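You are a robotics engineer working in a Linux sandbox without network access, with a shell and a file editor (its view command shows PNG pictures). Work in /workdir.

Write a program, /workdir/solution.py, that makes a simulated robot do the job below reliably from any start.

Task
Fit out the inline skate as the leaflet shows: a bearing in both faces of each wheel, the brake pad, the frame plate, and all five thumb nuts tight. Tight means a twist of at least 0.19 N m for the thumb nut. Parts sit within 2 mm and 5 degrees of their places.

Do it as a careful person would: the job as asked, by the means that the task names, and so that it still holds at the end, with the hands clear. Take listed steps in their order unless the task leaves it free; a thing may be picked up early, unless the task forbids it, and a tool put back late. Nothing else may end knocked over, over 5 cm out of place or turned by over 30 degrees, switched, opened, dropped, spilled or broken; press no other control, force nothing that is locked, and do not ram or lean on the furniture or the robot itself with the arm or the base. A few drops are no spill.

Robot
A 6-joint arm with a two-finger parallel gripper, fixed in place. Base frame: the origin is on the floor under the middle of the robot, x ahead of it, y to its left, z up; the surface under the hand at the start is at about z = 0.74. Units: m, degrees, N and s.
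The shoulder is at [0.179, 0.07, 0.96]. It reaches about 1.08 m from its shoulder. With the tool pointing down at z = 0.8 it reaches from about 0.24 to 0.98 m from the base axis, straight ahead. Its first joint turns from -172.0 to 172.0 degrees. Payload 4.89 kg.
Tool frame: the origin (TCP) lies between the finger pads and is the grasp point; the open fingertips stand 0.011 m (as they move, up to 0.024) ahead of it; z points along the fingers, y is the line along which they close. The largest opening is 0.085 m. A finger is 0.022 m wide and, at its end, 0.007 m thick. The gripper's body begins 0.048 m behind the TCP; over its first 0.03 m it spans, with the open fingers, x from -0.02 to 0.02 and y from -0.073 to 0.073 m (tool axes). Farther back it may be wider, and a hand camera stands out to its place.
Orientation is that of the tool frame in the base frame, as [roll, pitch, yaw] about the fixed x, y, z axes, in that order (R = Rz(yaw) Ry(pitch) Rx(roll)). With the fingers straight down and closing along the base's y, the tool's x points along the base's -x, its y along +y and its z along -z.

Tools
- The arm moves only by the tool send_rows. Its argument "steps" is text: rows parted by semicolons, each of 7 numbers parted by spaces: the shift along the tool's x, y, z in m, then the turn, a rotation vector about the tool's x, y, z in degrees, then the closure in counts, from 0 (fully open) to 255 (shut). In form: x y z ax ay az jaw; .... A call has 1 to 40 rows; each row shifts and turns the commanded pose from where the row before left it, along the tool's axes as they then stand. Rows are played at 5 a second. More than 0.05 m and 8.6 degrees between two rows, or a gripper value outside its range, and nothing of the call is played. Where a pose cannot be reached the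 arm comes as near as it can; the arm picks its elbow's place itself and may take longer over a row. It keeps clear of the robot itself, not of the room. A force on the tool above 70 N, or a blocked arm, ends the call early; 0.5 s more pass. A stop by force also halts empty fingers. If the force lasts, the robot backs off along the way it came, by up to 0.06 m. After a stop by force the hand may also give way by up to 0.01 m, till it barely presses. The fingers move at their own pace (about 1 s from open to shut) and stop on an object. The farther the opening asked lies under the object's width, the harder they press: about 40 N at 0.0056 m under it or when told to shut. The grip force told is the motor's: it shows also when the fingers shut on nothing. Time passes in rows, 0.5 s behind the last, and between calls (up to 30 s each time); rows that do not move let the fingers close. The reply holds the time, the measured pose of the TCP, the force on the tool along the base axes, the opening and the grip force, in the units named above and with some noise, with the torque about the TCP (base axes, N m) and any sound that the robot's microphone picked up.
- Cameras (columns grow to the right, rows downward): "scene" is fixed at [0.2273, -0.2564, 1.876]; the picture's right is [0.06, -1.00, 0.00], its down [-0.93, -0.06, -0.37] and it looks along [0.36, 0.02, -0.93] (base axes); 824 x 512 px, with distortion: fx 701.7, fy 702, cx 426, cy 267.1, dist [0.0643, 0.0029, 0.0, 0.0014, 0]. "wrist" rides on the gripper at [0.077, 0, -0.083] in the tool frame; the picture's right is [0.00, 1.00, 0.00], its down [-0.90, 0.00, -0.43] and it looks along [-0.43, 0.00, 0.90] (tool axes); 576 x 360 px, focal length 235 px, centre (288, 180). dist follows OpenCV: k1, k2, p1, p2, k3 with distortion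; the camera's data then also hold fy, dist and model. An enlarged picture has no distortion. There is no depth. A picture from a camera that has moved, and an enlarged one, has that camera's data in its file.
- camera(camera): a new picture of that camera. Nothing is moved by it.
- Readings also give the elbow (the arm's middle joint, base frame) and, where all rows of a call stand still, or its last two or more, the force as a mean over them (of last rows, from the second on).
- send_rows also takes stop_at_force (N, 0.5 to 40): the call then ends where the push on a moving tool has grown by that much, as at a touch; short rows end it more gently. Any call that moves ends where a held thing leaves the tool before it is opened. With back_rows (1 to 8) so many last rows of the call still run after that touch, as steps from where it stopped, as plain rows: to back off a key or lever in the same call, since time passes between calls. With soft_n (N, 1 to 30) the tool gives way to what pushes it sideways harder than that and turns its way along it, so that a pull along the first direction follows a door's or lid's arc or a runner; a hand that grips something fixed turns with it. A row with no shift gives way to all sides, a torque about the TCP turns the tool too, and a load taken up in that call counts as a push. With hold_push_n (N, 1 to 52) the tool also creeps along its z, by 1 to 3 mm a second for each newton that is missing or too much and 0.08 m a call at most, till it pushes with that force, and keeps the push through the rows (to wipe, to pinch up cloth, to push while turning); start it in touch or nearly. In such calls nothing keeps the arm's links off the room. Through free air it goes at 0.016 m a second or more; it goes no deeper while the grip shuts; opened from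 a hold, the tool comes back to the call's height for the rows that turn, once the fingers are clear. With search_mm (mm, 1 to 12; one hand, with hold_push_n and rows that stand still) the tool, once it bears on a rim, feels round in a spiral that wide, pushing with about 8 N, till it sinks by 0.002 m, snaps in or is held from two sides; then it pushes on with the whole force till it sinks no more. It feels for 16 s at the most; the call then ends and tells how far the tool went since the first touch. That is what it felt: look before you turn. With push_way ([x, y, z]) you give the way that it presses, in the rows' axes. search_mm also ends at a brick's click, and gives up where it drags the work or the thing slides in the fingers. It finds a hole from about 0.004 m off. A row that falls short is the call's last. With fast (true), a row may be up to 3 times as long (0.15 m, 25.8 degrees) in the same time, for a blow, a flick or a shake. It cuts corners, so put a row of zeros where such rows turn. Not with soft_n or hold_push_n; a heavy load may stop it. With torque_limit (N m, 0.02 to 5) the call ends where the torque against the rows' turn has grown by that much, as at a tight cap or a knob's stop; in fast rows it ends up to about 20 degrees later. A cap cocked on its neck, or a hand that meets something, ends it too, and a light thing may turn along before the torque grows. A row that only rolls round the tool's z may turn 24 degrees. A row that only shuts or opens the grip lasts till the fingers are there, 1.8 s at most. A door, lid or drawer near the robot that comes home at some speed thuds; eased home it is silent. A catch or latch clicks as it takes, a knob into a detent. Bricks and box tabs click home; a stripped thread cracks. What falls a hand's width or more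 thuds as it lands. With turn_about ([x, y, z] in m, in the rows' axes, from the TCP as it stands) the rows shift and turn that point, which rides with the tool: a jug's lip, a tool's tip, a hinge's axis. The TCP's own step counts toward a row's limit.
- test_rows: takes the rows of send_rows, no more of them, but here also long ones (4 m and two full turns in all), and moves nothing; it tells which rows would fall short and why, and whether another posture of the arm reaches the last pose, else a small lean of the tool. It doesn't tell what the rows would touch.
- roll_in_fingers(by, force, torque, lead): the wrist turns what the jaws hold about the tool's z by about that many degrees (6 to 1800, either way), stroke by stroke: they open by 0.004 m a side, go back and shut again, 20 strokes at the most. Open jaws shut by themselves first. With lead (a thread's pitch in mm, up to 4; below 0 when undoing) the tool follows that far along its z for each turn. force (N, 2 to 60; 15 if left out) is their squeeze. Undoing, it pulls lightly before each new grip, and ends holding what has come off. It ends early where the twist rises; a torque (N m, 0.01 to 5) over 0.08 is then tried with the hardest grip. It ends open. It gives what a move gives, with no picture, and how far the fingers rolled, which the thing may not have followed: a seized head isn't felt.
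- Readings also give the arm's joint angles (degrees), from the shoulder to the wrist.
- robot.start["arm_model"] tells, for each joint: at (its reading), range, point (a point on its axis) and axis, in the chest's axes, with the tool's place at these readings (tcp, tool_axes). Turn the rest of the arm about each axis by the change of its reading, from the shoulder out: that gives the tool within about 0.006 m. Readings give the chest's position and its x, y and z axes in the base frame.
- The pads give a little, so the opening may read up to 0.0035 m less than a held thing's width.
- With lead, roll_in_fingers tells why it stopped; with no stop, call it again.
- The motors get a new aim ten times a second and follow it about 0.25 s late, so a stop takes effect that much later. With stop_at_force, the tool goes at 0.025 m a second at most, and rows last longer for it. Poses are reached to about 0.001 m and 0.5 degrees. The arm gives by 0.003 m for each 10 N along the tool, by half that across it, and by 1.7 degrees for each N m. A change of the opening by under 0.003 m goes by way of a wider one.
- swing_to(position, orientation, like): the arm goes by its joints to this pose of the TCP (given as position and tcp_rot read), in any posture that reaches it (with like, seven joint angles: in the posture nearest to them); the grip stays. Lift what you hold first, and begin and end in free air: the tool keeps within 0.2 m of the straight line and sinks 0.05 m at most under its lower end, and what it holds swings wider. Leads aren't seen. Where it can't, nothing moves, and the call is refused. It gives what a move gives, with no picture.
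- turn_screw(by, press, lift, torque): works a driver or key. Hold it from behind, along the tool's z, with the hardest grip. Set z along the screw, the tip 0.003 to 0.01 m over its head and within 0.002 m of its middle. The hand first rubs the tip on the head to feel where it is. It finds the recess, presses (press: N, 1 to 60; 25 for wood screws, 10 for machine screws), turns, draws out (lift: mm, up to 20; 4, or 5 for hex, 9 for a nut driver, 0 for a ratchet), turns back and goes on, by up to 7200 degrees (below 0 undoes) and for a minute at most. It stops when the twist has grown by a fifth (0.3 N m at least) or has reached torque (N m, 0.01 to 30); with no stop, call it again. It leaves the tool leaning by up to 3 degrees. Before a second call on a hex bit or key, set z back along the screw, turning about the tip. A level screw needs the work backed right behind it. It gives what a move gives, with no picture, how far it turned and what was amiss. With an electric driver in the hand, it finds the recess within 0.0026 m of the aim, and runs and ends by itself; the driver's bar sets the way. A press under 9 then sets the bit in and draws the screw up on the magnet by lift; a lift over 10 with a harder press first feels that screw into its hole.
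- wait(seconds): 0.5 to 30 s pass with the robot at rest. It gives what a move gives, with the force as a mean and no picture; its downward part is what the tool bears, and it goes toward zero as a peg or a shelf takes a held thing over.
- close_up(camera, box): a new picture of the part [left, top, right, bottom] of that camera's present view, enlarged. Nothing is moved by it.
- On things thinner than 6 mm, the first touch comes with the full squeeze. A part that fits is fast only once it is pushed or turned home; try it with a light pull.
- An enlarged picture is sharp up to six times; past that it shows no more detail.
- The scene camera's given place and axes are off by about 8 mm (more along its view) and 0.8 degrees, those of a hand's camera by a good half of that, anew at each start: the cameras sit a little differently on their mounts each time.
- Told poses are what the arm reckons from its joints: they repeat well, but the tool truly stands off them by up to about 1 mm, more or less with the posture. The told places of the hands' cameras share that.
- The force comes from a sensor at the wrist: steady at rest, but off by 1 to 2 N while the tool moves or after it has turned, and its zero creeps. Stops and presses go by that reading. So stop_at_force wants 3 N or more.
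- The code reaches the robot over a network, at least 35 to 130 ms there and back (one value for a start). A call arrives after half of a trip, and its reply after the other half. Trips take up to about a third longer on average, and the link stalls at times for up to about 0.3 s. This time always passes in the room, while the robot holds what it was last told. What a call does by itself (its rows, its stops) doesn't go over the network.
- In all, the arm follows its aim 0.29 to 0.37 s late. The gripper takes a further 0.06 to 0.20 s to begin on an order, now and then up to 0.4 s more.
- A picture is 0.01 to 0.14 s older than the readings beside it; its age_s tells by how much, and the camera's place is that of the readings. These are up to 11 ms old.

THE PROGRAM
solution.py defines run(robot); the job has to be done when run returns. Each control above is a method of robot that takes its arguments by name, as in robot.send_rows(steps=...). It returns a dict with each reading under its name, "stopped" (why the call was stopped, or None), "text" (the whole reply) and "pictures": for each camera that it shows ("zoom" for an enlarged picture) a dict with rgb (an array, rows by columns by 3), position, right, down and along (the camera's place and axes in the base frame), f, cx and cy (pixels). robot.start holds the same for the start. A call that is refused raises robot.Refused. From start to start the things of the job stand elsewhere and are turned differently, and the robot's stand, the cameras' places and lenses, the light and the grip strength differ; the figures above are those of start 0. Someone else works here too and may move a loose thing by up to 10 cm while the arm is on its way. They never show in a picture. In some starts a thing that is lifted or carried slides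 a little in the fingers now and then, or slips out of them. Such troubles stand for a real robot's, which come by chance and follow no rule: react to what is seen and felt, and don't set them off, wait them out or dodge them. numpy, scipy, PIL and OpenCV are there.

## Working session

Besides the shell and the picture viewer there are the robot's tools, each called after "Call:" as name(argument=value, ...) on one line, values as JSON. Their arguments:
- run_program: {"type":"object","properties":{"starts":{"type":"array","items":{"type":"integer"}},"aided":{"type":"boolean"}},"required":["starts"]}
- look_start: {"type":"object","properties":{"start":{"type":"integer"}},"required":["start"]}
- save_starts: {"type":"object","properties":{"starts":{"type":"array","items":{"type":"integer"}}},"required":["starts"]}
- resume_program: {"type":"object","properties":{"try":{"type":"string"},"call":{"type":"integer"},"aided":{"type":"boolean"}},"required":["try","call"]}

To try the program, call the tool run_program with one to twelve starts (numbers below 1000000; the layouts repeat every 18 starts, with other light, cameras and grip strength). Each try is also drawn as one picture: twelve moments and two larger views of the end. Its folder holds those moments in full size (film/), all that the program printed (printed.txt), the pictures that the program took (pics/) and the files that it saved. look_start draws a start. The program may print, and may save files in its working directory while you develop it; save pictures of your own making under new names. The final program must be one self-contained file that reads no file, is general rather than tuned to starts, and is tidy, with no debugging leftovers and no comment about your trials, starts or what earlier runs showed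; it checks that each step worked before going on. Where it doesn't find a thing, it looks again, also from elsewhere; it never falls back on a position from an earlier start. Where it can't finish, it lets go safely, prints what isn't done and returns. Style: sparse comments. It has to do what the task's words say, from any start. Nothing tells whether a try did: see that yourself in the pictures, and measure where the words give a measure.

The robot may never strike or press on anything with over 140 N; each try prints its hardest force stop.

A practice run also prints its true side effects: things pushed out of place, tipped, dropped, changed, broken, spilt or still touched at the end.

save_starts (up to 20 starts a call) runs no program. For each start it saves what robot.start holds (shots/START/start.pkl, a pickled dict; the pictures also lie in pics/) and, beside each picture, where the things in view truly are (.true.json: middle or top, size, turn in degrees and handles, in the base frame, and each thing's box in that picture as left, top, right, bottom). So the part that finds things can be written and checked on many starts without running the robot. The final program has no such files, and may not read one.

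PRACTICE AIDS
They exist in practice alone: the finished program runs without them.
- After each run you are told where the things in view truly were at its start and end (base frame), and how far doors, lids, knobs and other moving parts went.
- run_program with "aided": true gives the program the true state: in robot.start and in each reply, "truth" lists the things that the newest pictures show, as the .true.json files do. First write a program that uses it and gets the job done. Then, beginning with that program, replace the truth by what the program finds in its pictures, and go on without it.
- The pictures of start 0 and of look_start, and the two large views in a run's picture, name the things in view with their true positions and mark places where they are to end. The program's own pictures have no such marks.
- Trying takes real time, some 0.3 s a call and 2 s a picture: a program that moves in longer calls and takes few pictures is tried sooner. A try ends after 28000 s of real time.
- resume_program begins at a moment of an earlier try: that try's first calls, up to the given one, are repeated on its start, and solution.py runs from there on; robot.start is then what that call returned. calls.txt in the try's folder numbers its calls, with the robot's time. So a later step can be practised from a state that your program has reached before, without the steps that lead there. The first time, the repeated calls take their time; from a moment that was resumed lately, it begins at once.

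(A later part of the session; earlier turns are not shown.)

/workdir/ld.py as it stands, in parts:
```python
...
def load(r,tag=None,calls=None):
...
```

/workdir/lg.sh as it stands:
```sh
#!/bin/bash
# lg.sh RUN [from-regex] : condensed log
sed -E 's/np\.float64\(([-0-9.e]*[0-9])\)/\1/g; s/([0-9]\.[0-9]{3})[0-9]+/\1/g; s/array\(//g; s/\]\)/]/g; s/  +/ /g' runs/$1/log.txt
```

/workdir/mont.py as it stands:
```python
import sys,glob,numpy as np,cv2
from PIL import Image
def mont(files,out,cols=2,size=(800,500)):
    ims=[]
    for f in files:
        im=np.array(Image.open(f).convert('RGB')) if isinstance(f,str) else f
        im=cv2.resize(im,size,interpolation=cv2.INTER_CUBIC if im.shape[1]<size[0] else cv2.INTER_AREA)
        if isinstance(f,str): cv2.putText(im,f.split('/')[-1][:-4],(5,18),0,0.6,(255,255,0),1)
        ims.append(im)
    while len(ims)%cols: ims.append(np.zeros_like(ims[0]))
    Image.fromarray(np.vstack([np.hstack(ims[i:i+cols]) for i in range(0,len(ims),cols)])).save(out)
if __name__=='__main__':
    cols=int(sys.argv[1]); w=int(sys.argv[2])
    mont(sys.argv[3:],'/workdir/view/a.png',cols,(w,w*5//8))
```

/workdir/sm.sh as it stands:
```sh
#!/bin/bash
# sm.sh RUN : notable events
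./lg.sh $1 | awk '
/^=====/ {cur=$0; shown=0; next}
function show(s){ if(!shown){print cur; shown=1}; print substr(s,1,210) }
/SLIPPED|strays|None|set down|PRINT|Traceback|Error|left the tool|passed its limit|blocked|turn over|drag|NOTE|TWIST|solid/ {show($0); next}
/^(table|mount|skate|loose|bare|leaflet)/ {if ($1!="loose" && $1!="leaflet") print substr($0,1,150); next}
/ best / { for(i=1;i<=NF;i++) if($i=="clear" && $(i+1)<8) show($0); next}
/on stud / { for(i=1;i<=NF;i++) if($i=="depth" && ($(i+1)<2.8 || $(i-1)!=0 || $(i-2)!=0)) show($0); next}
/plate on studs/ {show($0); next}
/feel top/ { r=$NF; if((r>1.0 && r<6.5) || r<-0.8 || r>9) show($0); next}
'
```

Call:
run_program(starts=[104,264,223,256,231,304,247,238], aided=true)

```text
start 104: the program ran to its end; ended at 1127 s after 626 calls; force stops 0; side effects: none; picture: runs/040_start104/film.png
truly, at the start (base frame, m): ball bearing middle [0.587, 0.166, 0.76], turned -90.0 degrees; ball bearing middle [0.587, 0.11, 0.76], turned -90.0 degrees; ball bearing middle [0.643, 0.166, 0.76], turned -90.0 degrees; ball bearing middle [0.643, 0.11, 0.76], turned -90.0 degrees; ball bearing middle [0.699, 0.166, 0.76], turned -90.0 degrees; ball bearing middle [0.699, 0.11, 0.76], turned -90.0 degrees; ball bearing middle [0.755, 0.166, 0.76], turned -90.0 degrees; ball bearing middle [0.755, 0.11, 0.76], turned -90.0 degrees; skate wheel middle [0.555, 0.279, 0.751], turned -31.0 degrees; skate wheel middle [0.72, 0.3, 0.751], turned 47.0 degrees; skate wheel middle [0.56, -0.076, 0.751], turned 169.0 degrees; skate wheel middle [0.856, 0.307, 0.751], turned 64.0 degrees; brake pad middle [0.617, -0.476, 0.751], turned 28.0 degrees; outer frame plate middle [0.728, -0.377, 0.755], turned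 8.0 degrees; thumb nut middle [0.779, -0.583, 0.747], turned 36.0 degrees; thumb nut middle [0.568, -0.614, 0.747], turned -104.0 degrees
truly, at the end (base frame, m): skate wheel middle [0.65, -0.099, 0.798], turned -31.0 degrees; skate wheel middle [0.65, -0.161, 0.798], turned 47.0 degrees; skate wheel middle [0.65, -0.037, 0.798], turned 169.0 degrees; skate wheel middle [0.65, -0.223, 0.798], turned 80.0 degrees; brake pad middle [0.658, -0.28, 0.798], turned 28.0 degrees; outer frame plate middle [0.661, -0.158, 0.813], turned -90.0 degrees; thumb nut middle [0.65, -0.223, 0.831], turned 45.0 degrees; thumb nut middle [0.65, -0.099, 0.831], turned -105.0 degrees; thumb nut middle [0.65, -0.161, 0.831], turned 175.0 degrees; thumb nut middle [0.65, -0.037, 0.831], turned -97.0 degrees; thumb nut middle [0.658, -0.28, 0.83], turned -6.0 degrees; frame rest middle [0.728, -0.377, 0.746], turned 8.0 degrees; bearing board middle [0.671, 0.138, 0.751], turned -90.0 degrees; leaflet middle [0.949, -0.02, 0.873], turned -90.0 degrees
The skate is fitted out; the nuts bore  N m.

start 264: the program ran to its end; ended at 997 s after 532 calls; force stops 0; side effects: none; picture: runs/040_start264/film.png
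truly, at the start (base frame, m): ball bearing middle [0.616, -0.017, 0.76], turned -90.0 degrees; ball bearing middle [0.616, -0.073, 0.76], turned -90.0 degrees; ball bearing middle [0.672, -0.017, 0.76], turned -90.0 degrees; ball bearing middle [0.672, -0.073, 0.76], turned -90.0 degrees; ball bearing middle [0.728, -0.017, 0.76], turned -90.0 degrees; ball bearing middle [0.728, -0.073, 0.76], turned -90.0 degrees; ball bearing middle [0.784, -0.017, 0.76], turned -90.0 degrees; ball bearing middle [0.784, -0.073, 0.76], turned -90.0 degrees; skate wheel middle [0.577, 0.191, 0.751], turned 47.0 degrees; skate wheel middle [0.56, -0.19, 0.751], turned -68.0 degrees; skate wheel middle [0.902, 0.108, 0.751], turned -111.0 degrees; skate wheel middle [0.74, 0.068, 0.751], turned -143.0 degrees; brake pad middle [0.642, -0.652, 0.751], turned 5.0 degrees; outer frame plate middle [0.743, -0.535, 0.755], turned -12.0 degrees; thumb nut middle [0.54, -0.666, 0.747], turned -169.0 degrees; thumb nut middle [0.562, -0.374, 0.747], turned 76.0 degrees
truly, at the end (base frame, m): skate wheel middle [0.65, -0.249, 0.798], turned 48.0 degrees; skate wheel middle [0.649, -0.187, 0.798], turned -67.0 degrees; skate wheel middle [0.65, -0.373, 0.798], turned -136.0 degrees; skate wheel middle [0.65, -0.311, 0.798], turned -143.0 degrees; brake pad middle [0.658, -0.43, 0.798], turned 6.0 degrees; outer frame plate middle [0.661, -0.308, 0.813], turned -90.0 degrees; thumb nut middle [0.65, -0.249, 0.831], turned -165.0 degrees; thumb nut middle [0.65, -0.187, 0.831], turned 75.0 degrees; thumb nut middle [0.65, -0.311, 0.831], turned 45.0 degrees; thumb nut middle [0.658, -0.43, 0.83], turned -75.0 degrees; thumb nut middle [0.65, -0.373, 0.831], turned 62.0 degrees; frame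 rest middle [0.743, -0.535, 0.746], turned -12.0 degrees; bearing board middle [0.7, -0.045, 0.751], turned -90.0 degrees; leaflet middle [0.942, -0.165, 0.873], turned -91.0 degrees
The skate is fitted out; the nuts bore  N m.

start 223: the program ran to its end; ended at 936 s after 496 calls; force stops 0; side effects: none; picture: runs/040_start223/film.png
truly, at the start (base frame, m): ball bearing middle [0.526, 0.025, 0.76], turned -92.0 degrees; ball bearing middle [0.524, -0.031, 0.76], turned -92.0 degrees; ball bearing middle [0.582, 0.023, 0.76], turned -92.0 degrees; ball bearing middle [0.579, -0.033, 0.76], turned -92.0 degrees; ball bearing middle [0.638, 0.021, 0.76], turned -92.0 degrees; ball bearing middle [0.635, -0.035, 0.76], turned -92.0 degrees; ball bearing middle [0.694, 0.018, 0.76], turned -92.0 degrees; ball bearing middle [0.691, -0.037, 0.76], turned -92.0 degrees; skate wheel middle [0.582, 0.218, 0.751], turned -180.0 degrees; skate wheel middle [0.757, 0.212, 0.751], turned -111.0 degrees; skate wheel middle [0.708, 0.119, 0.751], turned 149.0 degrees; skate wheel middle [0.853, 0.233, 0.751], turned 98.0 degrees; brake pad middle [0.75, -0.611, 0.751], turned -124.0 degrees; outer frame plate middle [0.613, -0.472, 0.755], turned 2.0 degrees; thumb nut middle [0.493, -0.355, 0.747], turned 115.0 degrees; thumb nut middle [0.534, -0.631, 0.747], turned -1.0 degrees
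truly, at the end (base frame, m): skate wheel middle [0.6, -0.137, 0.798], turned 180.0 degrees; skate wheel middle [0.6, -0.261, 0.798], turned -111.0 degrees; skate wheel middle [0.6, -0.199, 0.798], turned 147.0 degrees; skate wheel middle [0.6, -0.323, 0.798], turned 97.0 degrees; brake pad middle [0.608, -0.38, 0.798], turned -114.0 degrees; outer frame plate middle [0.611, -0.258, 0.813], turned -90.0 degrees; thumb nut middle [0.6, -0.137, 0.831], turned 113.0 degrees; thumb nut middle [0.6, -0.199, 0.831], turned -1.0 degrees; thumb nut middle [0.608, -0.38, 0.83], turned 23.0 degrees; thumb nut middle [0.6, -0.261, 0.831], turned -24.0 degrees; thumb nut middle [0.6, -0.323, 0.831], turned -74.0 degrees; frame rest middle [0.613, -0.473, 0.746], turned 2.0 degrees; bearing board middle [0.609, -0.006, 0.751], turned -92.0 degrees; leaflet middle [0.894, -0.099, 0.873], turned -90.0 degrees
The skate is fitted out; the nuts bore  N m.

start 256: the program ran to its end; ended at 971 s after 512 calls; force stops 0; side effects: none; picture: runs/040_start256/film.png
truly, at the start (base frame, m): ball bearing middle [0.618, 0.166, 0.76], turned -92.0 degrees; ball bearing middle [0.617, 0.11, 0.76], turned -92.0 degrees; ball bearing middle [0.674, 0.164, 0.76], turned -92.0 degrees; ball bearing middle [0.673, 0.108, 0.76], turned -92.0 degrees; ball bearing middle [0.73, 0.163, 0.76], turned -92.0 degrees; ball bearing middle [0.729, 0.107, 0.76], turned -92.0 degrees; ball bearing middle [0.786, 0.161, 0.76], turned -92.0 degrees; ball bearing middle [0.785, 0.105, 0.76], turned -92.0 degrees; skate wheel middle [0.587, 0.258, 0.751], turned 174.0 degrees; skate wheel middle [0.868, 0.371, 0.751], turned 119.0 degrees; skate wheel middle [0.71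, 0.263, 0.751], turned -133.0 degrees; skate wheel middle [0.744, 0.393, 0.751], turned -153.0 degrees; brake pad middle [0.604, -0.191, 0.751], turned -49.0 degrees; outer frame plate middle [0.741, -0.344, 0.755], turned -3.0 degrees; thumb nut middle [0.803, -0.513, 0.747], turned 132.0 degrees; thumb nut middle [0.652, -0.43, 0.747], turned -3.0 degrees
truly, at the end (base frame, m): skate wheel middle [0.699, 0.013, 0.798], turned -160.0 degrees; skate wheel middle [0.7, -0.173, 0.798], turned 118.0 degrees; skate wheel middle [0.7, -0.049, 0.798], turned -132.0 degrees; skate wheel middle [0.701, -0.111, 0.798], turned -155.0 degrees; brake pad middle [0.708, -0.229, 0.798], turned -53.0 degrees; outer frame plate middle [0.711, -0.108, 0.813], turned -90.0 degrees; thumb nut middle [0.7, -0.111, 0.831], turned 135.0 degrees; thumb nut middle [0.7, -0.049, 0.831], turned -3.0 degrees; thumb nut middle [0.7, -0.173, 0.831], turned -76.0 degrees; thumb nut middle [0.7, 0.013, 0.831], turned -96.0 degrees; thumb nut middle [0.708, -0.23, 0.83], turned -16.0 degrees; bearing board middle [0.702, 0.136, 0.751], turned -92.0 degrees; frame rest middle [0.741, -0.343, 0.746], turned -3.0 degrees; leaflet middle [0.991, 0.009, 0.873], turned -90.0 degrees
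The skate is fitted out; the nuts bore  N m.

start 231: the program ran to its end; ended at 957 s after 507 calls; force stops 0; side effects: none; picture: runs/040_start231/film.png
truly, at the start (base frame, m): ball bearing middle [0.566, -0.017, 0.76], turned -90.0 degrees; ball bearing middle [0.566, -0.073, 0.76], turned -90.0 degrees; ball bearing middle [0.622, -0.017, 0.76], turned -90.0 degrees; ball bearing middle [0.622, -0.073, 0.76], turned -90.0 degrees; ball bearing middle [0.678, -0.017, 0.76], turned -90.0 degrees; ball bearing middle [0.678, -0.073, 0.76], turned -90.0 degrees; ball bearing middle [0.734, -0.017, 0.76], turned -90.0 degrees; ball bearing middle [0.734, -0.073, 0.76], turned -90.0 degrees; skate wheel middle [0.692, 0.06, 0.751], turned 177.0 degrees; skate wheel middle [0.528, -0.157, 0.751], turned -109.0 degrees; skate wheel middle [0.869, 0.1, 0.751], turned 97.0 degrees; skate wheel middle [0.669, 0.185, 0.751], turned -34.0 degrees; brake pad middle [0.525, -0.498, 0.751], turned 88.0 degrees; outer frame plate middle [0.676, -0.589, 0.755], turned 2.0 degrees; thumb nut middle [0.85, -0.603, 0.747], turned 129.0 degrees; thumb nut middle [0.621, -0.504, 0.747], turned 114.0 degrees
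truly, at the end (base frame, m): skate wheel middle [0.601, -0.249, 0.798], turned 168.0 degrees; skate wheel middle [0.6, -0.187, 0.798], turned -95.0 degrees; skate wheel middle [0.6, -0.311, 0.798], turned 78.0 degrees; skate wheel middle [0.6, -0.372, 0.798], turned -32.0 degrees; brake pad middle [0.608, -0.43, 0.798], turned 80.0 degrees; outer frame plate middle [0.611, -0.308, 0.813], turned -90.0 degrees; thumb nut middle [0.608, -0.43, 0.83], turned -165.0 degrees; thumb nut middle [0.6, -0.187, 0.831], turned 161.0 degrees; thumb nut middle [0.6, -0.373, 0.831], turned -134.0 degrees; thumb nut middle [0.6, -0.249, 0.831], turned 136.0 degrees; thumb nut middle [0.6, -0.311, 0.831], turned 161.0 degrees; bearing board middle [0.65, -0.045, 0.751], turned -90.0 degrees; frame rest middle [0.676, -0.589, 0.746], turned 2.0 degrees; leaflet middle [0.892, -0.169, 0.873], turned -88.0 degrees
The skate is fitted out; the nuts bore  N m.

start 304: the program ran to its end; ended at 981 s after 543 calls; force stops 0; side effects: none; picture: runs/040_start304/film.png
truly, at the start (base frame, m): ball bearing middle [0.649, 0.116, 0.76], turned -101.0 degrees; ball bearing middle [0.639, 0.061, 0.76], turned -101.0 degrees; ball bearing middle [0.704, 0.105, 0.76], turned -101.0 degrees; ball bearing middle [0.694, 0.05, 0.76], turned -101.0 degrees; ball bearing middle [0.759, 0.094, 0.76], turned -101.0 degrees; ball bearing middle [0.748, 0.039, 0.76], turned -101.0 degrees; ball bearing middle [0.814, 0.083, 0.76], turned -101.0 degrees; ball bearing middle [0.803, 0.028, 0.76], turned -101.0 degrees; skate wheel middle [0.632, 0.221, 0.751], turned -179.0 degrees; skate wheel middle [0.755, 0.234, 0.751], turned -21.0 degrees; skate wheel middle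 [0.853, 0.291, 0.751], turned -83.0 degrees; skate wheel middle [0.979, 0.224, 0.751], turned 50.0 degrees; brake pad middle [0.688, -0.617, 0.751], turned 129.0 degrees; outer frame plate middle [0.718, -0.454, 0.755], turned 2.0 degrees; thumb nut middle [0.597, -0.261, 0.747], turned -155.0 degrees; thumb nut middle [0.941, -0.469, 0.747], turned 94.0 degrees
truly, at the end (base frame, m): skate wheel middle [0.7, -0.087, 0.798], turned -180.0 degrees; skate wheel middle [0.7, -0.149, 0.798], turned -21.0 degrees; skate wheel middle [0.7, -0.211, 0.798], turned -83.0 degrees; skate wheel middle [0.7, -0.273, 0.798], turned 61.0 degrees; brake pad middle [0.708, -0.33, 0.798], turned 129.0 degrees; outer frame plate middle [0.71, -0.208, 0.813], turned -90.0 degrees; thumb nut middle [0.7, -0.087, 0.831], turned -156.0 degrees; thumb nut middle [0.708, -0.33, 0.83], turned 94.0 degrees; thumb nut middle [0.7, -0.273, 0.831], turned -144.0 degrees; thumb nut middle [0.7, -0.211, 0.831], turned 164.0 degrees; thumb nut middle [0.7, -0.149, 0.831], turned 15.0 degrees; frame rest middle [0.718, -0.454, 0.746], turned 2.0 degrees; bearing board middle [0.726, 0.072, 0.751], turned -101.0 degrees; leaflet middle [0.992, -0.078, 0.873], turned -90.0 degrees
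The skate is fitted out; the nuts bore  N m.

start 247: the program ran to its end; ended at 884 s after 479 calls; force stops 0; side effects: none; picture: runs/040_start247/film.png
truly, at the start (base frame, m): ball bearing middle [0.541, 0.141, 0.76], turned -91.0 degrees; ball bearing middle [0.54, 0.085, 0.76], turned -91.0 degrees; ball bearing middle [0.597, 0.14, 0.76], turned -91.0 degrees; ball bearing middle [0.596, 0.084, 0.76], turned -91.0 degrees; ball bearing middle [0.653, 0.14, 0.76], turned -91.0 degrees; ball bearing middle [0.652, 0.084, 0.76], turned -91.0 degrees; ball bearing middle [0.709, 0.139, 0.76], turned -91.0 degrees; ball bearing middle [0.708, 0.083, 0.76], turned -91.0 degrees; skate wheel middle [0.591, 0.237, 0.751], turned -148.0 degrees; skate wheel middle [0.513, -0.015, 0.751], turned -91.0 degrees; skate wheel middle [0.583, 0.34, 0.751], turned 31.0 degrees; skate wheel middle [0.734, 0.224, 0.751], turned -170.0 degrees; brake pad middle [0.657, -0.599, 0.751], turned 175.0 degrees; outer frame plate middle [0.675, -0.416, 0.755], turned -3.0 degrees; thumb nut middle [0.489, -0.582, 0.747], turned -47.0 degrees; thumb nut middle [0.871, -0.251, 0.747], turned 47.0 degrees
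truly, at the end (base frame, m): skate wheel middle [0.6, -0.099, 0.798], turned -149.0 degrees; skate wheel middle [0.601, -0.037, 0.798], turned -91.0 degrees; skate wheel middle [0.6, -0.161, 0.798], turned 30.0 degrees; skate wheel middle [0.6, -0.223, 0.798], turned -170.0 degrees; brake pad middle [0.608, -0.28, 0.798], turned 175.0 degrees; outer frame plate middle [0.611, -0.158, 0.813], turned -90.0 degrees; thumb nut middle [0.6, -0.223, 0.831], turned -46.0 degrees; thumb nut middle [0.608, -0.28, 0.83], turned 33.0 degrees; thumb nut middle [0.6, -0.037, 0.831], turned 157.0 degrees; thumb nut middle [0.6, -0.161, 0.831], turned 48.0 degrees; thumb nut middle [0.6, -0.099, 0.831], turned 153.0 degrees; bearing board middle [0.624, 0.112, 0.751], turned -91.0 degrees; frame rest middle [0.675, -0.417, 0.746], turned -3.0 degrees
The skate is fitted out; the nuts bore  N m.

start 238: the program ran to its end; ended at 953 s after 506 calls; force stops 0; side effects: none; picture: runs/040_start238/film.png
truly, at the start (base frame, m): ball bearing middle [0.619, 0.166, 0.76], turned -92.0 degrees; ball bearing middle [0.617, 0.11, 0.76], turned -92.0 degrees; ball bearing middle [0.675, 0.164, 0.76], turned -92.0 degrees; ball bearing middle [0.673, 0.108, 0.76], turned -92.0 degrees; ball bearing middle [0.73, 0.162, 0.76], turned -92.0 degrees; ball bearing middle [0.729, 0.106, 0.76], turned -92.0 degrees; ball bearing middle [0.786, 0.161, 0.76], turned -92.0 degrees; ball bearing middle [0.785, 0.105, 0.76], turned -92.0 degrees; skate wheel middle [0.587, 0.258, 0.751], turned 174.0 degrees; skate wheel middle [0.868, 0.371, 0.751], turned 119.0 degrees; skate wheel middle [0.71, 0.263, 0.751], turned -133.0 degrees; skate wheel middle [0.745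, 0.393, 0.751], turned -153.0 degrees; brake pad middle [0.604, -0.191, 0.751], turned -49.0 degrees; outer frame plate middle [0.741, -0.344, 0.755], turned -3.0 degrees; thumb nut middle [0.802, -0.514, 0.747], turned 132.0 degrees; thumb nut middle [0.652, -0.43, 0.747], turned -3.0 degrees
truly, at the end (base frame, m): skate wheel middle [0.7, 0.012, 0.798], turned -159.0 degrees; skate wheel middle [0.7, -0.173, 0.798], turned 118.0 degrees; skate wheel middle [0.7, -0.049, 0.798], turned -133.0 degrees; skate wheel middle [0.7, -0.112, 0.798], turned -154.0 degrees; brake pad middle [0.708, -0.23, 0.798], turned -49.0 degrees; outer frame plate middle [0.71, -0.108, 0.813], turned -90.0 degrees; thumb nut middle [0.7, -0.111, 0.831], turned 133.0 degrees; thumb nut middle [0.7, -0.049, 0.831], turned -4.0 degrees; thumb nut middle [0.7, -0.173, 0.831], turned -79.0 degrees; thumb nut middle [0.7, 0.013, 0.831], turned -97.0 degrees; thumb nut middle [0.708, -0.23, 0.83], turned -24.0 degrees; bearing board middle [0.702, 0.135, 0.751], turned -92.0 degrees; frame rest middle [0.741, -0.344, 0.746], turned -3.0 degrees; leaflet middle [0.991, 0.009, 0.873], turned -90.0 degrees
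The skate is fitted out; the nuts bore  N m.
```

```bash
cd /workdir; for s in 104 264 223 256 231 304 247 238; do echo "######## $s"; ./sm.sh 040_start$s | grep -v "feel top.*rise [89]" ; grep gains runs/040_start$s/log.txt 2>/dev/null; done | cut -c1-190
```

```text
######## 104
bare 2150
table 0.754
mount 45 8 [1.54 5.71 4.99] [ 0.17 -0.27 -0.05] 0.249 0.108
mount 45 8 [1.51 5.76 4.88] [ 0.18 -0.26 -0.03] 0.229 0.148
skate [ 650.84 -158.73 740.75] -89.991 0.222
bare 2150
===== wheel 2 155 282.6
 165 300.2 w302 travel/slide_on/fit 26 [575.6 -88.9 811.4] yaw 40 lag 91.2 F [-0.3, -0.7, -0.2] op 0.0 17.2 ['stopped in row 18: the held thing left the tool; the commanded pose is now the m
SLIPPED
strays wheel [[-204.99, -85.73, 22. ]]
===== wheel 4 212 388.9
NOTE not caught 0.493 0.0
 measure wheel None
strays wheel [[-420.14, 273.36, 22. ]]
 best [-49.99 0. ] worth 5.8 clear 7.6 stretch 0.798 roll -59
 235 426.4 w426 travel/slide_on/fit 41 [607.7 260.4 809.1] yaw -50 lag 577.9 F [-0.8, 0.2, 0.6] op 0.0 16.3 ['stopped in row 15: the held thing left the tool; the commanded pose is now the m
SLIPPED
strays wheel [[-417.81, 78.69, 22. ]]
===== upper bearing 1 261 476.4
 on stud upper bearing 1 0 0 depth 2.0 [ 0.06 0.05 85.49]
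===== brake pad 355 636.4
 on stud brake pad 0 0 depth 1.8 [-0.06 0.08 85.7 ]
 on stud brake pad 0 0 depth 2.0 [ 0.39 -0.21 85.5 ]
 on stud brake pad 0 1 depth 37.6 [-0.45 -0.54 49.9 ]
===== plate 389 696.8
 plate on studs 0 0 [-0.06 -0.13 82.95] ([0.659, -0.157, 0.831], -90.0, 25, [0.817, 0.844]
===== thumb nut 2 443 801.9
 on stud thumb nut 2 0 0 depth 0.1 [-0.17 0.02 87.39]
 set down [ 560.84 -148.73 740.75] lean 0 [-0.42 0.26 3.2 ]
===== thumb nut 4 508 915.7
 518 931.2 w963 grasp/pick/fit 7 [ 777.2 -580.5 791.8] yaw -40 lag 0.8 F [0.2, 0.7, -0.4] op 0.021 0.0 ['stopped in row 7: the held thing left the tool; the commanded pose is now the measure
SLIPPED
strays thumb nut [[443.64, 94.86, 14. ]]
 measure thumb nut None
 solid thumb nut 3 [ 747.61 -604.32 746.51] tilt 178 way 159 margin 0.04 misfit 0.34 ([0.747, -0.604, 0.747], -131.0, 180, [0.74, 0.754]
 best [30] worth 6.1 clear 7.7 stretch 0.713 roll 91
 set down [ 720.84 -558.73 740.75] lean 39 [ 0.75 -0.96 -1.83]
 measure thumb nut None
 solid thumb nut 3 [ 722.6 -559.24 753.31] tilt 90 way 29 margin -0.01 misfit 0.52 ([0.721, -0.56, 0.752], 120.0, 90, [0.737, 0.767]
 set down [ 720.84 -558.73 740.75] lean -51 [-0.51 -0.97 -0.23]
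 569 1030.1 w1060 travel/slide_on/fit 28 [ 591.7 -241.7 813.8] yaw 0 lag 80.6 F [-0.8, 0.1, -1.0] op 0.021 0.0 ['stopped in row 21: the held thing left the tool; the commanded pose is now th
SLIPPED
strays thumb nut [[205.54, -58.75, 14. ]]
===== thumb nut 5 593 1069.2
 set down [ 800.84 -448.73 740.75] lean 12 [ 0.29 -0.53 -0. ]
PRINT The skate is fitted out; the nuts bore N m.
gains [0.88 1.03 1.11]
######## 264
bare 1873
table 0.411
mount 46 8 [-0.24 2.25 -5.45] [-0.35 -0.08 0.38] 0.299 0.142
mount 46 8 [-0.2 2.28 -5.17] [-0.34 -0.09 0.36] 0.328 -0.001
skate [ 650.17 -308.17 740.41] -89.954 0.214
bare 1839
===== plate 344 650.7
 plate on studs 0 0 [ 0.51 -0.45 83.69] ([0.659, -0.307, 0.831], -90.0, 25, [0.817, 0.845]
===== thumb nut 3 416 790.1
 set down [ 580.17 -628.17 740.41] lean 27 [-0.21 -0.66 0.1 ]
===== thumb nut 4 451 853.4
 460 867.5 w937 grasp/pick/fit 7 [ 851.7 -645.4 792.5] yaw -41 lag 1.4 F [-0.2, -0.2, -0.5] op 0.021 0.1 ['stopped in row 7: the held thing left the tool; the commanded pose is now the measu
SLIPPED
strays thumb nut [[341.05, 204.18, 14. ]]
 set down [ 620.17 -588.17 740.41] lean 33 [-0.38 -0.9 -1.1 ]
===== thumb nut 5 498 935.4
 set down [ 580.17 -628.17 740.41] lean 6 [ 0.39 -0.71 -0.6 ]
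PRINT The skate is fitted out; the nuts bore N m.
gains [0.6  0.61 0.61]
######## 223
bare 2085
table 0.429
mount 45 8 [ 2.27 -4.37 -3.7 ] [ 0.14 -0.29 -0.24] 0.27 0.18
mount 45 8 [ 2.23 -4.39 -3.79] [ 0.13 -0.28 -0.22] 0.285 0.178
skate [ 600.64 -258.8 740.43] -89.96 0.169
bare 2123
===== brake pad 313 593.6
 set down [ 690.64 -578.8 740.43] lean 6 [ 0.5 -1.08 -0.2 ]
 on stud brake pad 0 0 depth 1.3 [ 0.47 0.36 86.19]
===== plate 357 675.2
 plate on studs 0 0 [ 0.1 -0.29 82.88] ([0.609, -0.258, 0.83], -90.0, 25, [0.817, 0.844]
===== thumb nut 5 474 894.5
PRINT The skate is fitted out; the nuts bore N m.
gains [1.24 1.21 1.21]
######## 256
bare 1959
table 0.039
mount 45 8 [ 1.95 3.56 -3.67] [ 0.7 -0.14 0.2 ] 0.369 0.188
mount 45 8 [ 1.95 3.38 -4. ] [ 0.65 -0.15 0.24] 0.338 0.155
skate [ 700.47 -108.82 740.04] -89.961 0.218
bare 1947
===== brake pad 325 619.7
 on stud brake pad 0 0 depth 1.7 [-0.23 0.12 85.8 ]
===== plate 355 674.1
 plate on studs 0 0 [-0.15 -0.17 82.35] ([0.709, -0.107, 0.83], -90.0, 25, [0.817, 0.843]
===== thumb nut 4 449 855.9
 measure thumb nut None
 at hover thumb nut [ 922.4 -351.28 740.04] None
 measure thumb nut None
strays thumb nut [[260.31, 166.1 , 14. ]]
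===== thumb nut 5 476 897.9
 set down [ 810.47 -428.82 740.04] lean 36 [-0.23 0.25 1.9 ]
PRINT The skate is fitted out; the nuts bore N m.
gains [1.18 1.06 1.01]
######## 231
bare 2061
table -0.364
mount 45 8 [-4.7 1.98 8.56] [ 0.26 -0.18 0.1 ] 0.302 0.176
mount 43 8 [-4.63 2.06 8.46] [ 0.29 -0.2 0.14] 0.289 0.198
skate [ 599.71 -308.02 739.64] -89.993 0.169
bare 2016
===== wheel 3 177 339.0
 measure wheel None
 at hover wheel [668.58 184.95 739.64] None
 measure wheel None
strays wheel []
 best [60.01 0. ] worth 2.0 clear 2.4 stretch 0.705 roll 62
===== plate 360 675.3
 plate on studs 0 0 [ 0.38 -0.32 82.37] ([0.61, -0.308, 0.83], -90.0, 25, [0.816, 0.843]
===== thumb nut 5 471 890.9
 set down [ 699.71 -518.02 739.64] lean 21 [ 0.31 -0.09 -0.5 ]
PRINT The skate is fitted out; the nuts bore N m.
gains [0.65 0.74 0.78]
######## 304
bare 1769
table -0.119
mount 44 8 [ 1.63 -4.27 -6.08] [ 0.13 -0.14 -0.31] 0.249 0.126
mount 43 8 [ 1.61 -4.31 -6.16] [ 0.13 -0.13 -0.29] 0.262 0.217
skate [ 700.76 -208.54 739.88] -89.976 0.115
bare 1797
===== wheel 2 156 285.3
NOTE not caught 0.531 0.0
 measure wheel None
strays wheel [[-426.22, -2.5 , 22. ]]
===== wheel 4 215 392.4
 set down [860.76 201.46 739.88] lean 9 [ 0.75 0.29 -0. ]
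===== brake pad 350 632.0
 on stud brake pad 0 0 depth 1.5 [ 0.22 -0.25 86. ]
===== plate 378 684.2
 plate on studs 0 0 [ 0.61 0.1 82.64] ([0.709, -0.208, 0.83], -90.0, 25, [0.816, 0.844]
===== thumb nut 2 433 785.5
 best [-84.98 0. ] worth 4.8 clear 6.5 stretch 0.657 roll -45
===== thumb nut 3 454 822.2
 best [65.02 0. ] worth -0.5 clear 0.8 stretch 0.790 roll 99
===== thumb nut 4 475 860.3
 set down [ 740.76 -538.54 739.88] lean 12 [-0.58 -0.24 -0.1 ]
===== thumb nut 5 507 918.0
 set down [ 740.76 -538.54 739.88] lean 24 [ 0.13 -0.07 0. ]
PRINT The skate is fitted out; the nuts bore N m.
gains [0.96 0.98 1.07]
######## 247
bare 2451
table 0.296
mount 43 8 [-0.12 6.15 -9.96] [-0.06 0.08 0.12] 0.336 0.003
mount 43 8 [-0.4 6.08 -9.97] [-0.07 0.12 0.13] 0.333 0.014
skate [ 601.31 -157.84 740.3 ] -89.99 0.133
bare 2402
===== plate 333 614.9
 plate on studs 0 0 [ 0.71 -0.02 83.7 ] ([0.61, -0.158, 0.831], -90.0, 25, [0.818, 0.844]
===== thumb nut 5 446 821.3
 set down [ 871.31 -307.84 740.3 ] lean 9 [-0.06 0.82 0.1 ]
PRINT The skate is fitted out; the nuts bore N m.
gains [1.13 1.15 1.19]
######## 238
bare 1949
table -0.415
mount 44 8 [ 0.34 -2.84 -12.2 ] [ 0.19 -0.05 -0.2 ] 0.274 0.305
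mount 45 8 [ 0.33 -2.88 -12.54] [ 0.17 -0.04 -0.2 ] 0.281 0.324
skate [ 700.74 -108.13 739.58] -90.024 0.157
bare 1971
===== lower bearing 1 41 72.7
 on stud lower bearing 1 0 0 depth 2.0 [ 0.28 0.5 85.5 ]
===== upper bearing 4 296 551.3
 on stud upper bearing 4 0 0 depth 2.2 [ 0.04 -0.07 85.3 ]
===== plate 341 633.7
 plate on studs 0 0 [ 0.69 0.32 82.19] ([0.71, -0.108, 0.829], -90.0, 25, [0.816, 0.843]
===== thumb nut 4 427 797.0
 set down [ 810.74 -428.13 739.58] lean 6 [ 0.24 -0.57 -0.2 ]
===== thumb nut 5 462 859.2
 set down [ 810.74 -428.13 739.58] lean -39 [-0.03 -0.38 -0.1 ]
 on stud thumb nut 5 0 0 depth 1.7 [-0.1 0.18 85.8 ]
PRINT The skate is fitted out; the nuts bore N m.
gains [1.16 1.15 1.15]
```

Call:
resume_program(try="033_start100", call=677, aided=true)

```text
start 100: the program ran to its end; ended at 2835 s after 681 calls; force stops 0; side effects: none; picture: runs/041_start100/film.png
truly, at the start (base frame, m): ball bearing middle [0.676, 0.186, 0.76], turned -85.0 degrees; ball bearing middle [0.68, 0.13, 0.76], turned -85.0 degrees; ball bearing middle [0.731, 0.191, 0.76], turned -85.0 degrees; ball bearing middle [0.736, 0.135, 0.76], turned -85.0 degrees; ball bearing middle [0.787, 0.195, 0.76], turned -85.0 degrees; ball bearing middle [0.792, 0.14, 0.76], turned -85.0 degrees; ball bearing middle [0.843, 0.2, 0.76], turned -85.0 degrees; ball bearing middle [0.848, 0.144, 0.76], turned -85.0 degrees; skate wheel middle [0.663, 0.387, 0.751], turned 59.0 degrees; skate wheel middle [0.712, 0.29, 0.751], turned -104.0 degrees; skate wheel middle [0.607, 0.289, 0.751], turned 30.0 degrees; skate wheel middle [0.869, 0.358, 0.751], turned 71.0 degrees; brake pad middle [0.785, -0.512, 0.751], turned 158.0 degrees; outer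 frame plate middle [0.76, -0.345, 0.755], turned -3.0 degrees; thumb nut middle [0.614, -0.192, 0.747], turned -8.0 degrees; thumb nut middle [0.648, -0.474, 0.747], turned 76.0 degrees
truly, at the end (base frame, m): skate wheel middle [0.7, -0.111, 0.798], turned 58.0 degrees; skate wheel middle [0.701, -0.049, 0.798], turned -104.0 degrees; skate wheel middle [0.7, 0.014, 0.798], turned 29.0 degrees; skate wheel middle [0.7, -0.173, 0.798], turned 72.0 degrees; brake pad middle [0.708, -0.23, 0.798], turned 152.0 degrees; outer frame plate middle [0.711, -0.108, 0.813], turned -90.0 degrees; thumb nut middle [0.7, 0.013, 0.823], turned -157.0 degrees; thumb nut middle [0.7, -0.173, 0.823], turned 75.0 degrees; thumb nut middle [0.708, -0.23, 0.822], turned -69.0 degrees; thumb nut middle [0.7, -0.111, 0.823], turned 111.0 degrees; thumb nut middle [0.7, -0.049, 0.823], turned -172.0 degrees; leaflet middle [0.991, 0.028, 0.873], turned -91.0 degrees; frame rest middle [0.76, -0.345, 0.746], turned -3.0 degrees; bearing board middle [0.762, 0.165, 0.751], turned -85.0 degrees
```

```bash
cd /workdir; ls runs/041_start100 | head -20; cat runs/041_start100/printed.txt | head; cat runs/041_start100/log.txt | cut -c1-330 | grep -E "STATE|=====|TWIST|Trace|Error|feel top|File" | head -80; tail -5 runs/041_start100/calls.txt | cut -c1-200
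```

```text
calls.txt
film
film.png
log.txt
pics
printed.txt
shots.pkl
solution.py
TWIST [ 0.08  0.12  0.21  0.21  0.18  0.16  0.14  0.13  0.09  0.06 -0.01  0.07  0.14  0.19  0.17  0.15  0.17  0.13  0.11  0.07  0.05  0.01  0.11  0.18  0.23  0.2   0.2   0.16  0.14  0.1   0.06  0.01  0.08] idle [ 0.01  0.01 -0.02] here -0.02 open -0.03
STATE [('outer', -0.108, -90.0, 2, [0.808, 0.817]), ('thumb', -0.173, 81.0, 0, [0.816, 0.83]), ('thumb', 0.013, -3.0, 0, [0.816, 0.83])]
===== pass 0 thumb nut 1
TWIST [ 0.26  0.21  0.17  0.14  0.09  0.08  0.05  0.01  0.1   0.19  0.24  0.22  0.16  0.16  0.14  0.06  0.04  0.03 -0.01  0.02  0.03  0.05  0.02  0.04  0.03  0.05  0.04  0.03  0.04  0.03  0.04  0.05  0.04] idle [ 0.01 -0.01 -0.04] here -0.04 open -0.04
   feel top [-121.5    0.     0. ] rise 1.0
TWIST [0.22 0.27 0.23 0.2  0.18 0.12 0.11 0.07 0.01 0.09 0.19 0.26] idle [-0.    0.   -0.01] here 0.00 open 0.00
   feel top [-121.5    0.     0. ] rise 0.7
STATE [('outer', -0.108, -90.0, 2, [0.808, 0.817]), ('thumb', -0.173, 81.0, 0, [0.816, 0.83]), ('thumb', 0.013, -157.0, 0, [0.816, 0.83])]
===== pass 0 thumb nut 2
TWIST [-0.01  0.13  0.2   0.27  0.25  0.22  0.19  0.14  0.11  0.11  0.07  0.04  0.09  0.18  0.27] idle [ 0.02 -0.   -0.02] here 0.00 open 0.01
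   feel top [-59.5   0.    0. ] rise 1.1
===== pass 0 thumb nut 3
TWIST [0.12 0.1  0.08 0.04 0.02 0.11 0.24 0.21 0.18 0.17 0.14 0.1  0.07 0.02 0.04 0.13 0.23 0.24] idle [ 0.02  0.01 -0.02] here 0.01 open -0.01
   feel top [2.5 0.  0. ] rise 0.9
===== pass 0 thumb nut 4
TWIST [0.14 0.1  0.07 0.04 0.07 0.15 0.24 0.25 0.25 0.21 0.18 0.12 0.11 0.05 0.03 0.   0.09 0.21 0.25] idle [ 0.03  0.01 -0.01] here 0.00 open -0.01
   feel top [64.5  0.   0. ] rise 1.1
===== pass 0 thumb nut 5
TWIST [0.06 0.01 0.07 0.17 0.24 0.2  0.18 0.15 0.13 0.09 0.06 0.05 0.08 0.16 0.25] idle [ 0.01 -0.01 -0.01] here -0.01 open -0.02
   feel top [121.5   8.    0. ] rise 0.0
===== pass 1 thumb nut 1
TWIST [ 0.22  0.24  0.22  0.17  0.12  0.1   0.07  0.06 -0.    0.08  0.18  0.26] idle [ 0.    0.01 -0.03] here 0.01 open -0.02
   feel top [-121.5    0.     0. ] rise 0.5
===== pass 1 thumb nut 2
TWIST [ 0.05 -0.01  0.06  0.18  0.24  0.2   0.17  0.15  0.09  0.08  0.05 -0.01  0.06  0.17  0.27] idle [ 0.03  0.02 -0.01] here 0.02 open -0.01
   feel top [-59.5   0.    0. ] rise 1.0
===== pass 1 thumb nut 3
TWIST [0.16 0.12 0.08 0.05 0.01 0.11 0.15 0.24 0.29] idle [-0.01 -0.   -0.01] here -0.00 open 0.00
   feel top [2.5 0.  0. ] rise 0.9
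===== pass 1 thumb nut 4
TWIST [0.21 0.15 0.13 0.09 0.04 0.02 0.1  0.17 0.27 0.19 0.18 0.17 0.13 0.09 0.1  0.06 0.07 0.16 0.25] idle [ 0.01 -0.01 -0.02] here -0.01 open 0.02
   feel top [64.5  0.   0. ] rise 0.9
===== pass 1 thumb nut 5
TWIST [0.08 0.04 0.08 0.16 0.25 0.22 0.2  0.16 0.13 0.12 0.06 0.05 0.07 0.17 0.23 0.24] idle [ 0.02 -0.   -0.01] here -0.00 open 0.01
   feel top [121.5   8.    0. ] rise 0.0
===== pass 2 thumb nut 1
TWIST [ 0.21  0.26  0.22  0.14  0.12  0.12  0.09  0.07 -0.01  0.01  0.19  0.24] idle [ 0.01  0.   -0.01] here 0.01 open 0.00
   feel top [-121.5    0.     0. ] rise 0.5
===== pass 2 thumb nut 2
TWIST [ 0.04 -0.01  0.02  0.16  0.25  0.23  0.15  0.16  0.11  0.08  0.07  0.    0.11  0.17  0.3 ] idle [-0.01 -0.02 -0.04] here -0.02 open -0.01
   feel top [-59.5   0.    0. ] rise 1.1
===== pass 2 thumb nut 3
TWIST [ 0.19  0.15  0.15  0.05  0.04 -0.    0.08  0.18  0.29] idle [ 0.02 -0.01 -0.  ] here 0.00 open -0.01
   feel top [2.5 0.  0. ] rise 1.2
===== pass 2 thumb nut 4
TWIST [0.18 0.17 0.13 0.08 0.07 0.02 0.03 0.14 0.23 0.24 0.2  0.16 0.12 0.11 0.08 0.05 0.03 0.15 0.26] idle [ 0.02 -0.01 -0.02] here -0.01 open 0.00
   feel top [64.5  0.   0. ] rise 1.1
===== pass 2 thumb nut 5
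TWIST [0.08 0.06 0.03 0.14 0.19 0.25 0.18 0.19 0.13 0.12 0.09 0.05 0.   0.09 0.2  0.25] idle [ 0.02  0.02 -0.01] here 0.02 open 0.01
   feel top [121.5   8.    0. ] rise 0.1
STATE [('outer', -0.108, -90.0, 2, [0.808, 0.817]), ('thumb', -0.173, 75.0, 0, [0.816, 0.83]), ('thumb', 0.013, -157.0, 0, [0.816, 0.83])]
1354 2830.6 s close_up
1355 2832.3 s send_rows
1356 2832.4 s close_up
1357 2835.0 s send_rows
1358 2835.0 s camera
```

```bash
cd /workdir && ls runs/041_start100/pics | head -60; cat sh.py; cat ld.py
```

```text
1420_zoom.json
1420_zoom.png
1422_zoom.json
1422_zoom.png
1424_zoom.json
1424_zoom.png
1426_zoom.json
1426_zoom.png
1428_zoom.json
1428_zoom.png
1430_wrist.json
1430_wrist.png
743_wrist.json
743_wrist.png
789_zoom.json
789_zoom.png
791_zoom.json
791_zoom.png
793_zoom.json
793_zoom.png
795_zoom.json
795_zoom.png
797_zoom.json
797_zoom.png
799_wrist.json
799_wrist.png
892_zoom.json
892_zoom.png
894_zoom.json
894_zoom.png
897_zoom.json
897_zoom.png
899_zoom.json
899_zoom.png
901_zoom.json
901_zoom.png
903_wrist.json
903_wrist.png
# sh.py COLS WIDTH RUN TAGREGEX [first last]
from ld import *
a=sys.argv
V=[v for r in a[3].split(',') for v in load(r,a[4],(int(a[5]),int(a[6])) if len(a)>5 else None)]
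print(len(V)); show(V,int(a[1]),int(a[2]))
import pickle,sys,glob,json,os,re,numpy as np,warnings
from PIL import Image
def log(*a): print(*a)
def truth_near(*a): return ""
for f in ("a_head","b_view","c_arm","d_room","e_job"):
    if os.path.exists(f'/workdir/src/{f}.py'): exec(open(f'/workdir/src/{f}.py').read().replace('#D ','' if os.environ.get('D') else '#D '))
from mont import mont
np.set_printoptions(precision=2,suppress=True,linewidth=200)
def load_old(r,tag=None,mount=np.zeros(6)):
    out=[]
    for s in pickle.load(open(f'/workdir/runs/{r}/shots.pkl','rb')):
        if tag is None or s[0] in tag.split(','):
            v=View(s[1],mount); v.tag,v.p,v.R,v.target=s[0],s[2],s[3],s[4]; out.append(v)
    return out
def pic(f,mount=np.zeros(6),gains=1):
    d=json.load(open(f[:-4]+'.json')); d['rgb']=np.array(Image.open(f).convert('RGB')); return View(d,mount,gains)
def load(r,tag=None,calls=None):
    out=[]; S=pickle.load(open(f'/workdir/runs/{r}/shots.pkl','rb'))
    files=sorted([f for f in glob.glob(f'/workdir/runs/{r}/pics/*.png') if 'scene' not in f],key=lambda f:int(re.search(r'(\d+)_\w+.png',f).group(1)))
    k=0
    for s in S:
        while k<len(files) and not np.allclose(json.load(open(files[k][:-4]+'.json'))['position'],s['told'],atol=1e-5): k+=1
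        if k>=len(files): break
        if (tag is None or re.search(tag,s['tag'])) and (calls is None or calls[0]<=s['call']<=calls[1]):
            v=pic(files[k],s['mount'],s.get('gains',1)); v.__dict__.update({q:s[q] for q in s if q!='told'}); v.file=files[k]; out.append(v)
        k+=1
    return out
def show(views,cols=3,w=620,out='view/a.png'):
    ims=[]
    for v in views:
        im=v.rgb.clip(0,255).astype(np.uint8).copy(); cv2.putText(im,f'{v.call} {v.tag[:30]}',(5,20),0,.6,(255,255,0),2); ims.append(im)
    mont(ims,out,cols,(w,w*5//8))
```

```bash
cd /workdir && python3 sh.py 4 480 041_start100 'state'
```

```text
18
```

View /workdir/view/a.png

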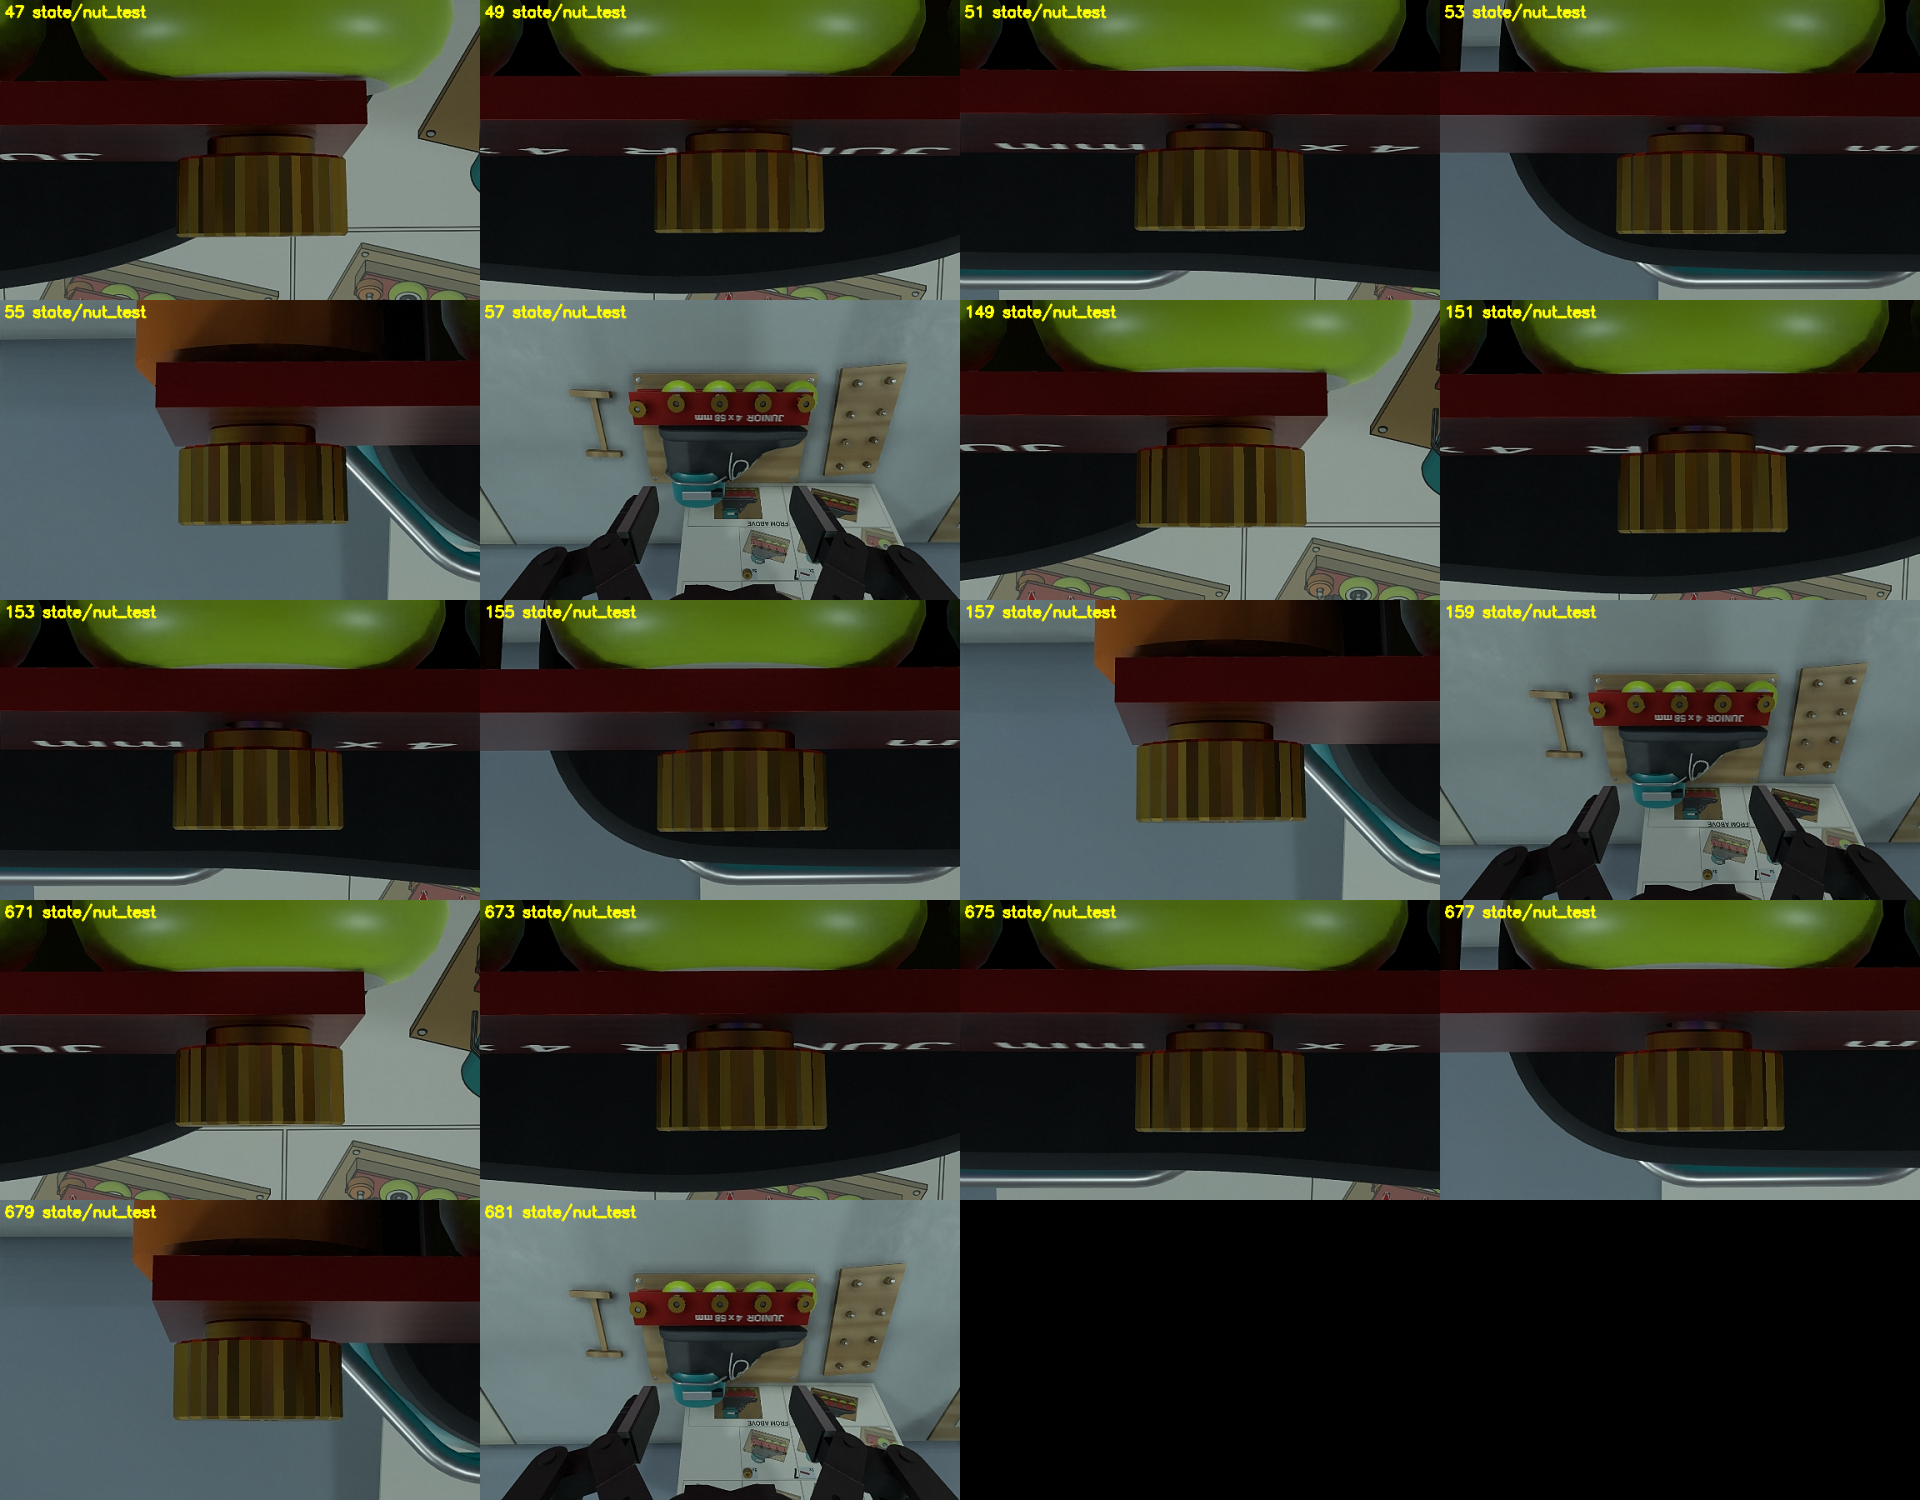

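```bash
cd /workdir && python3 - <<'E'
from ld import *
V=[v for v in load('041_start100','state') if v.target is not None]
ims=[]
for v in V[:5]+V[10:]:
    im=(255*(v.rgb/ v.rgb.max()).clip(0,1)**0.55).astype(np.uint8)
    h,w=im.shape[:2]
    c=im[int(h*.2):int(h*.65),int(w*.3):int(w*.85)]
    ims.append(cv2.resize(c[::-1,::-1].copy(),(800,410),interpolation=cv2.INTER_CUBIC))
ims=[ims[i+5*j] for i in range(5) for j in range(2)]
mont(ims,'view/a.png',2,(800,410))
E
```

```text
(no output)
```

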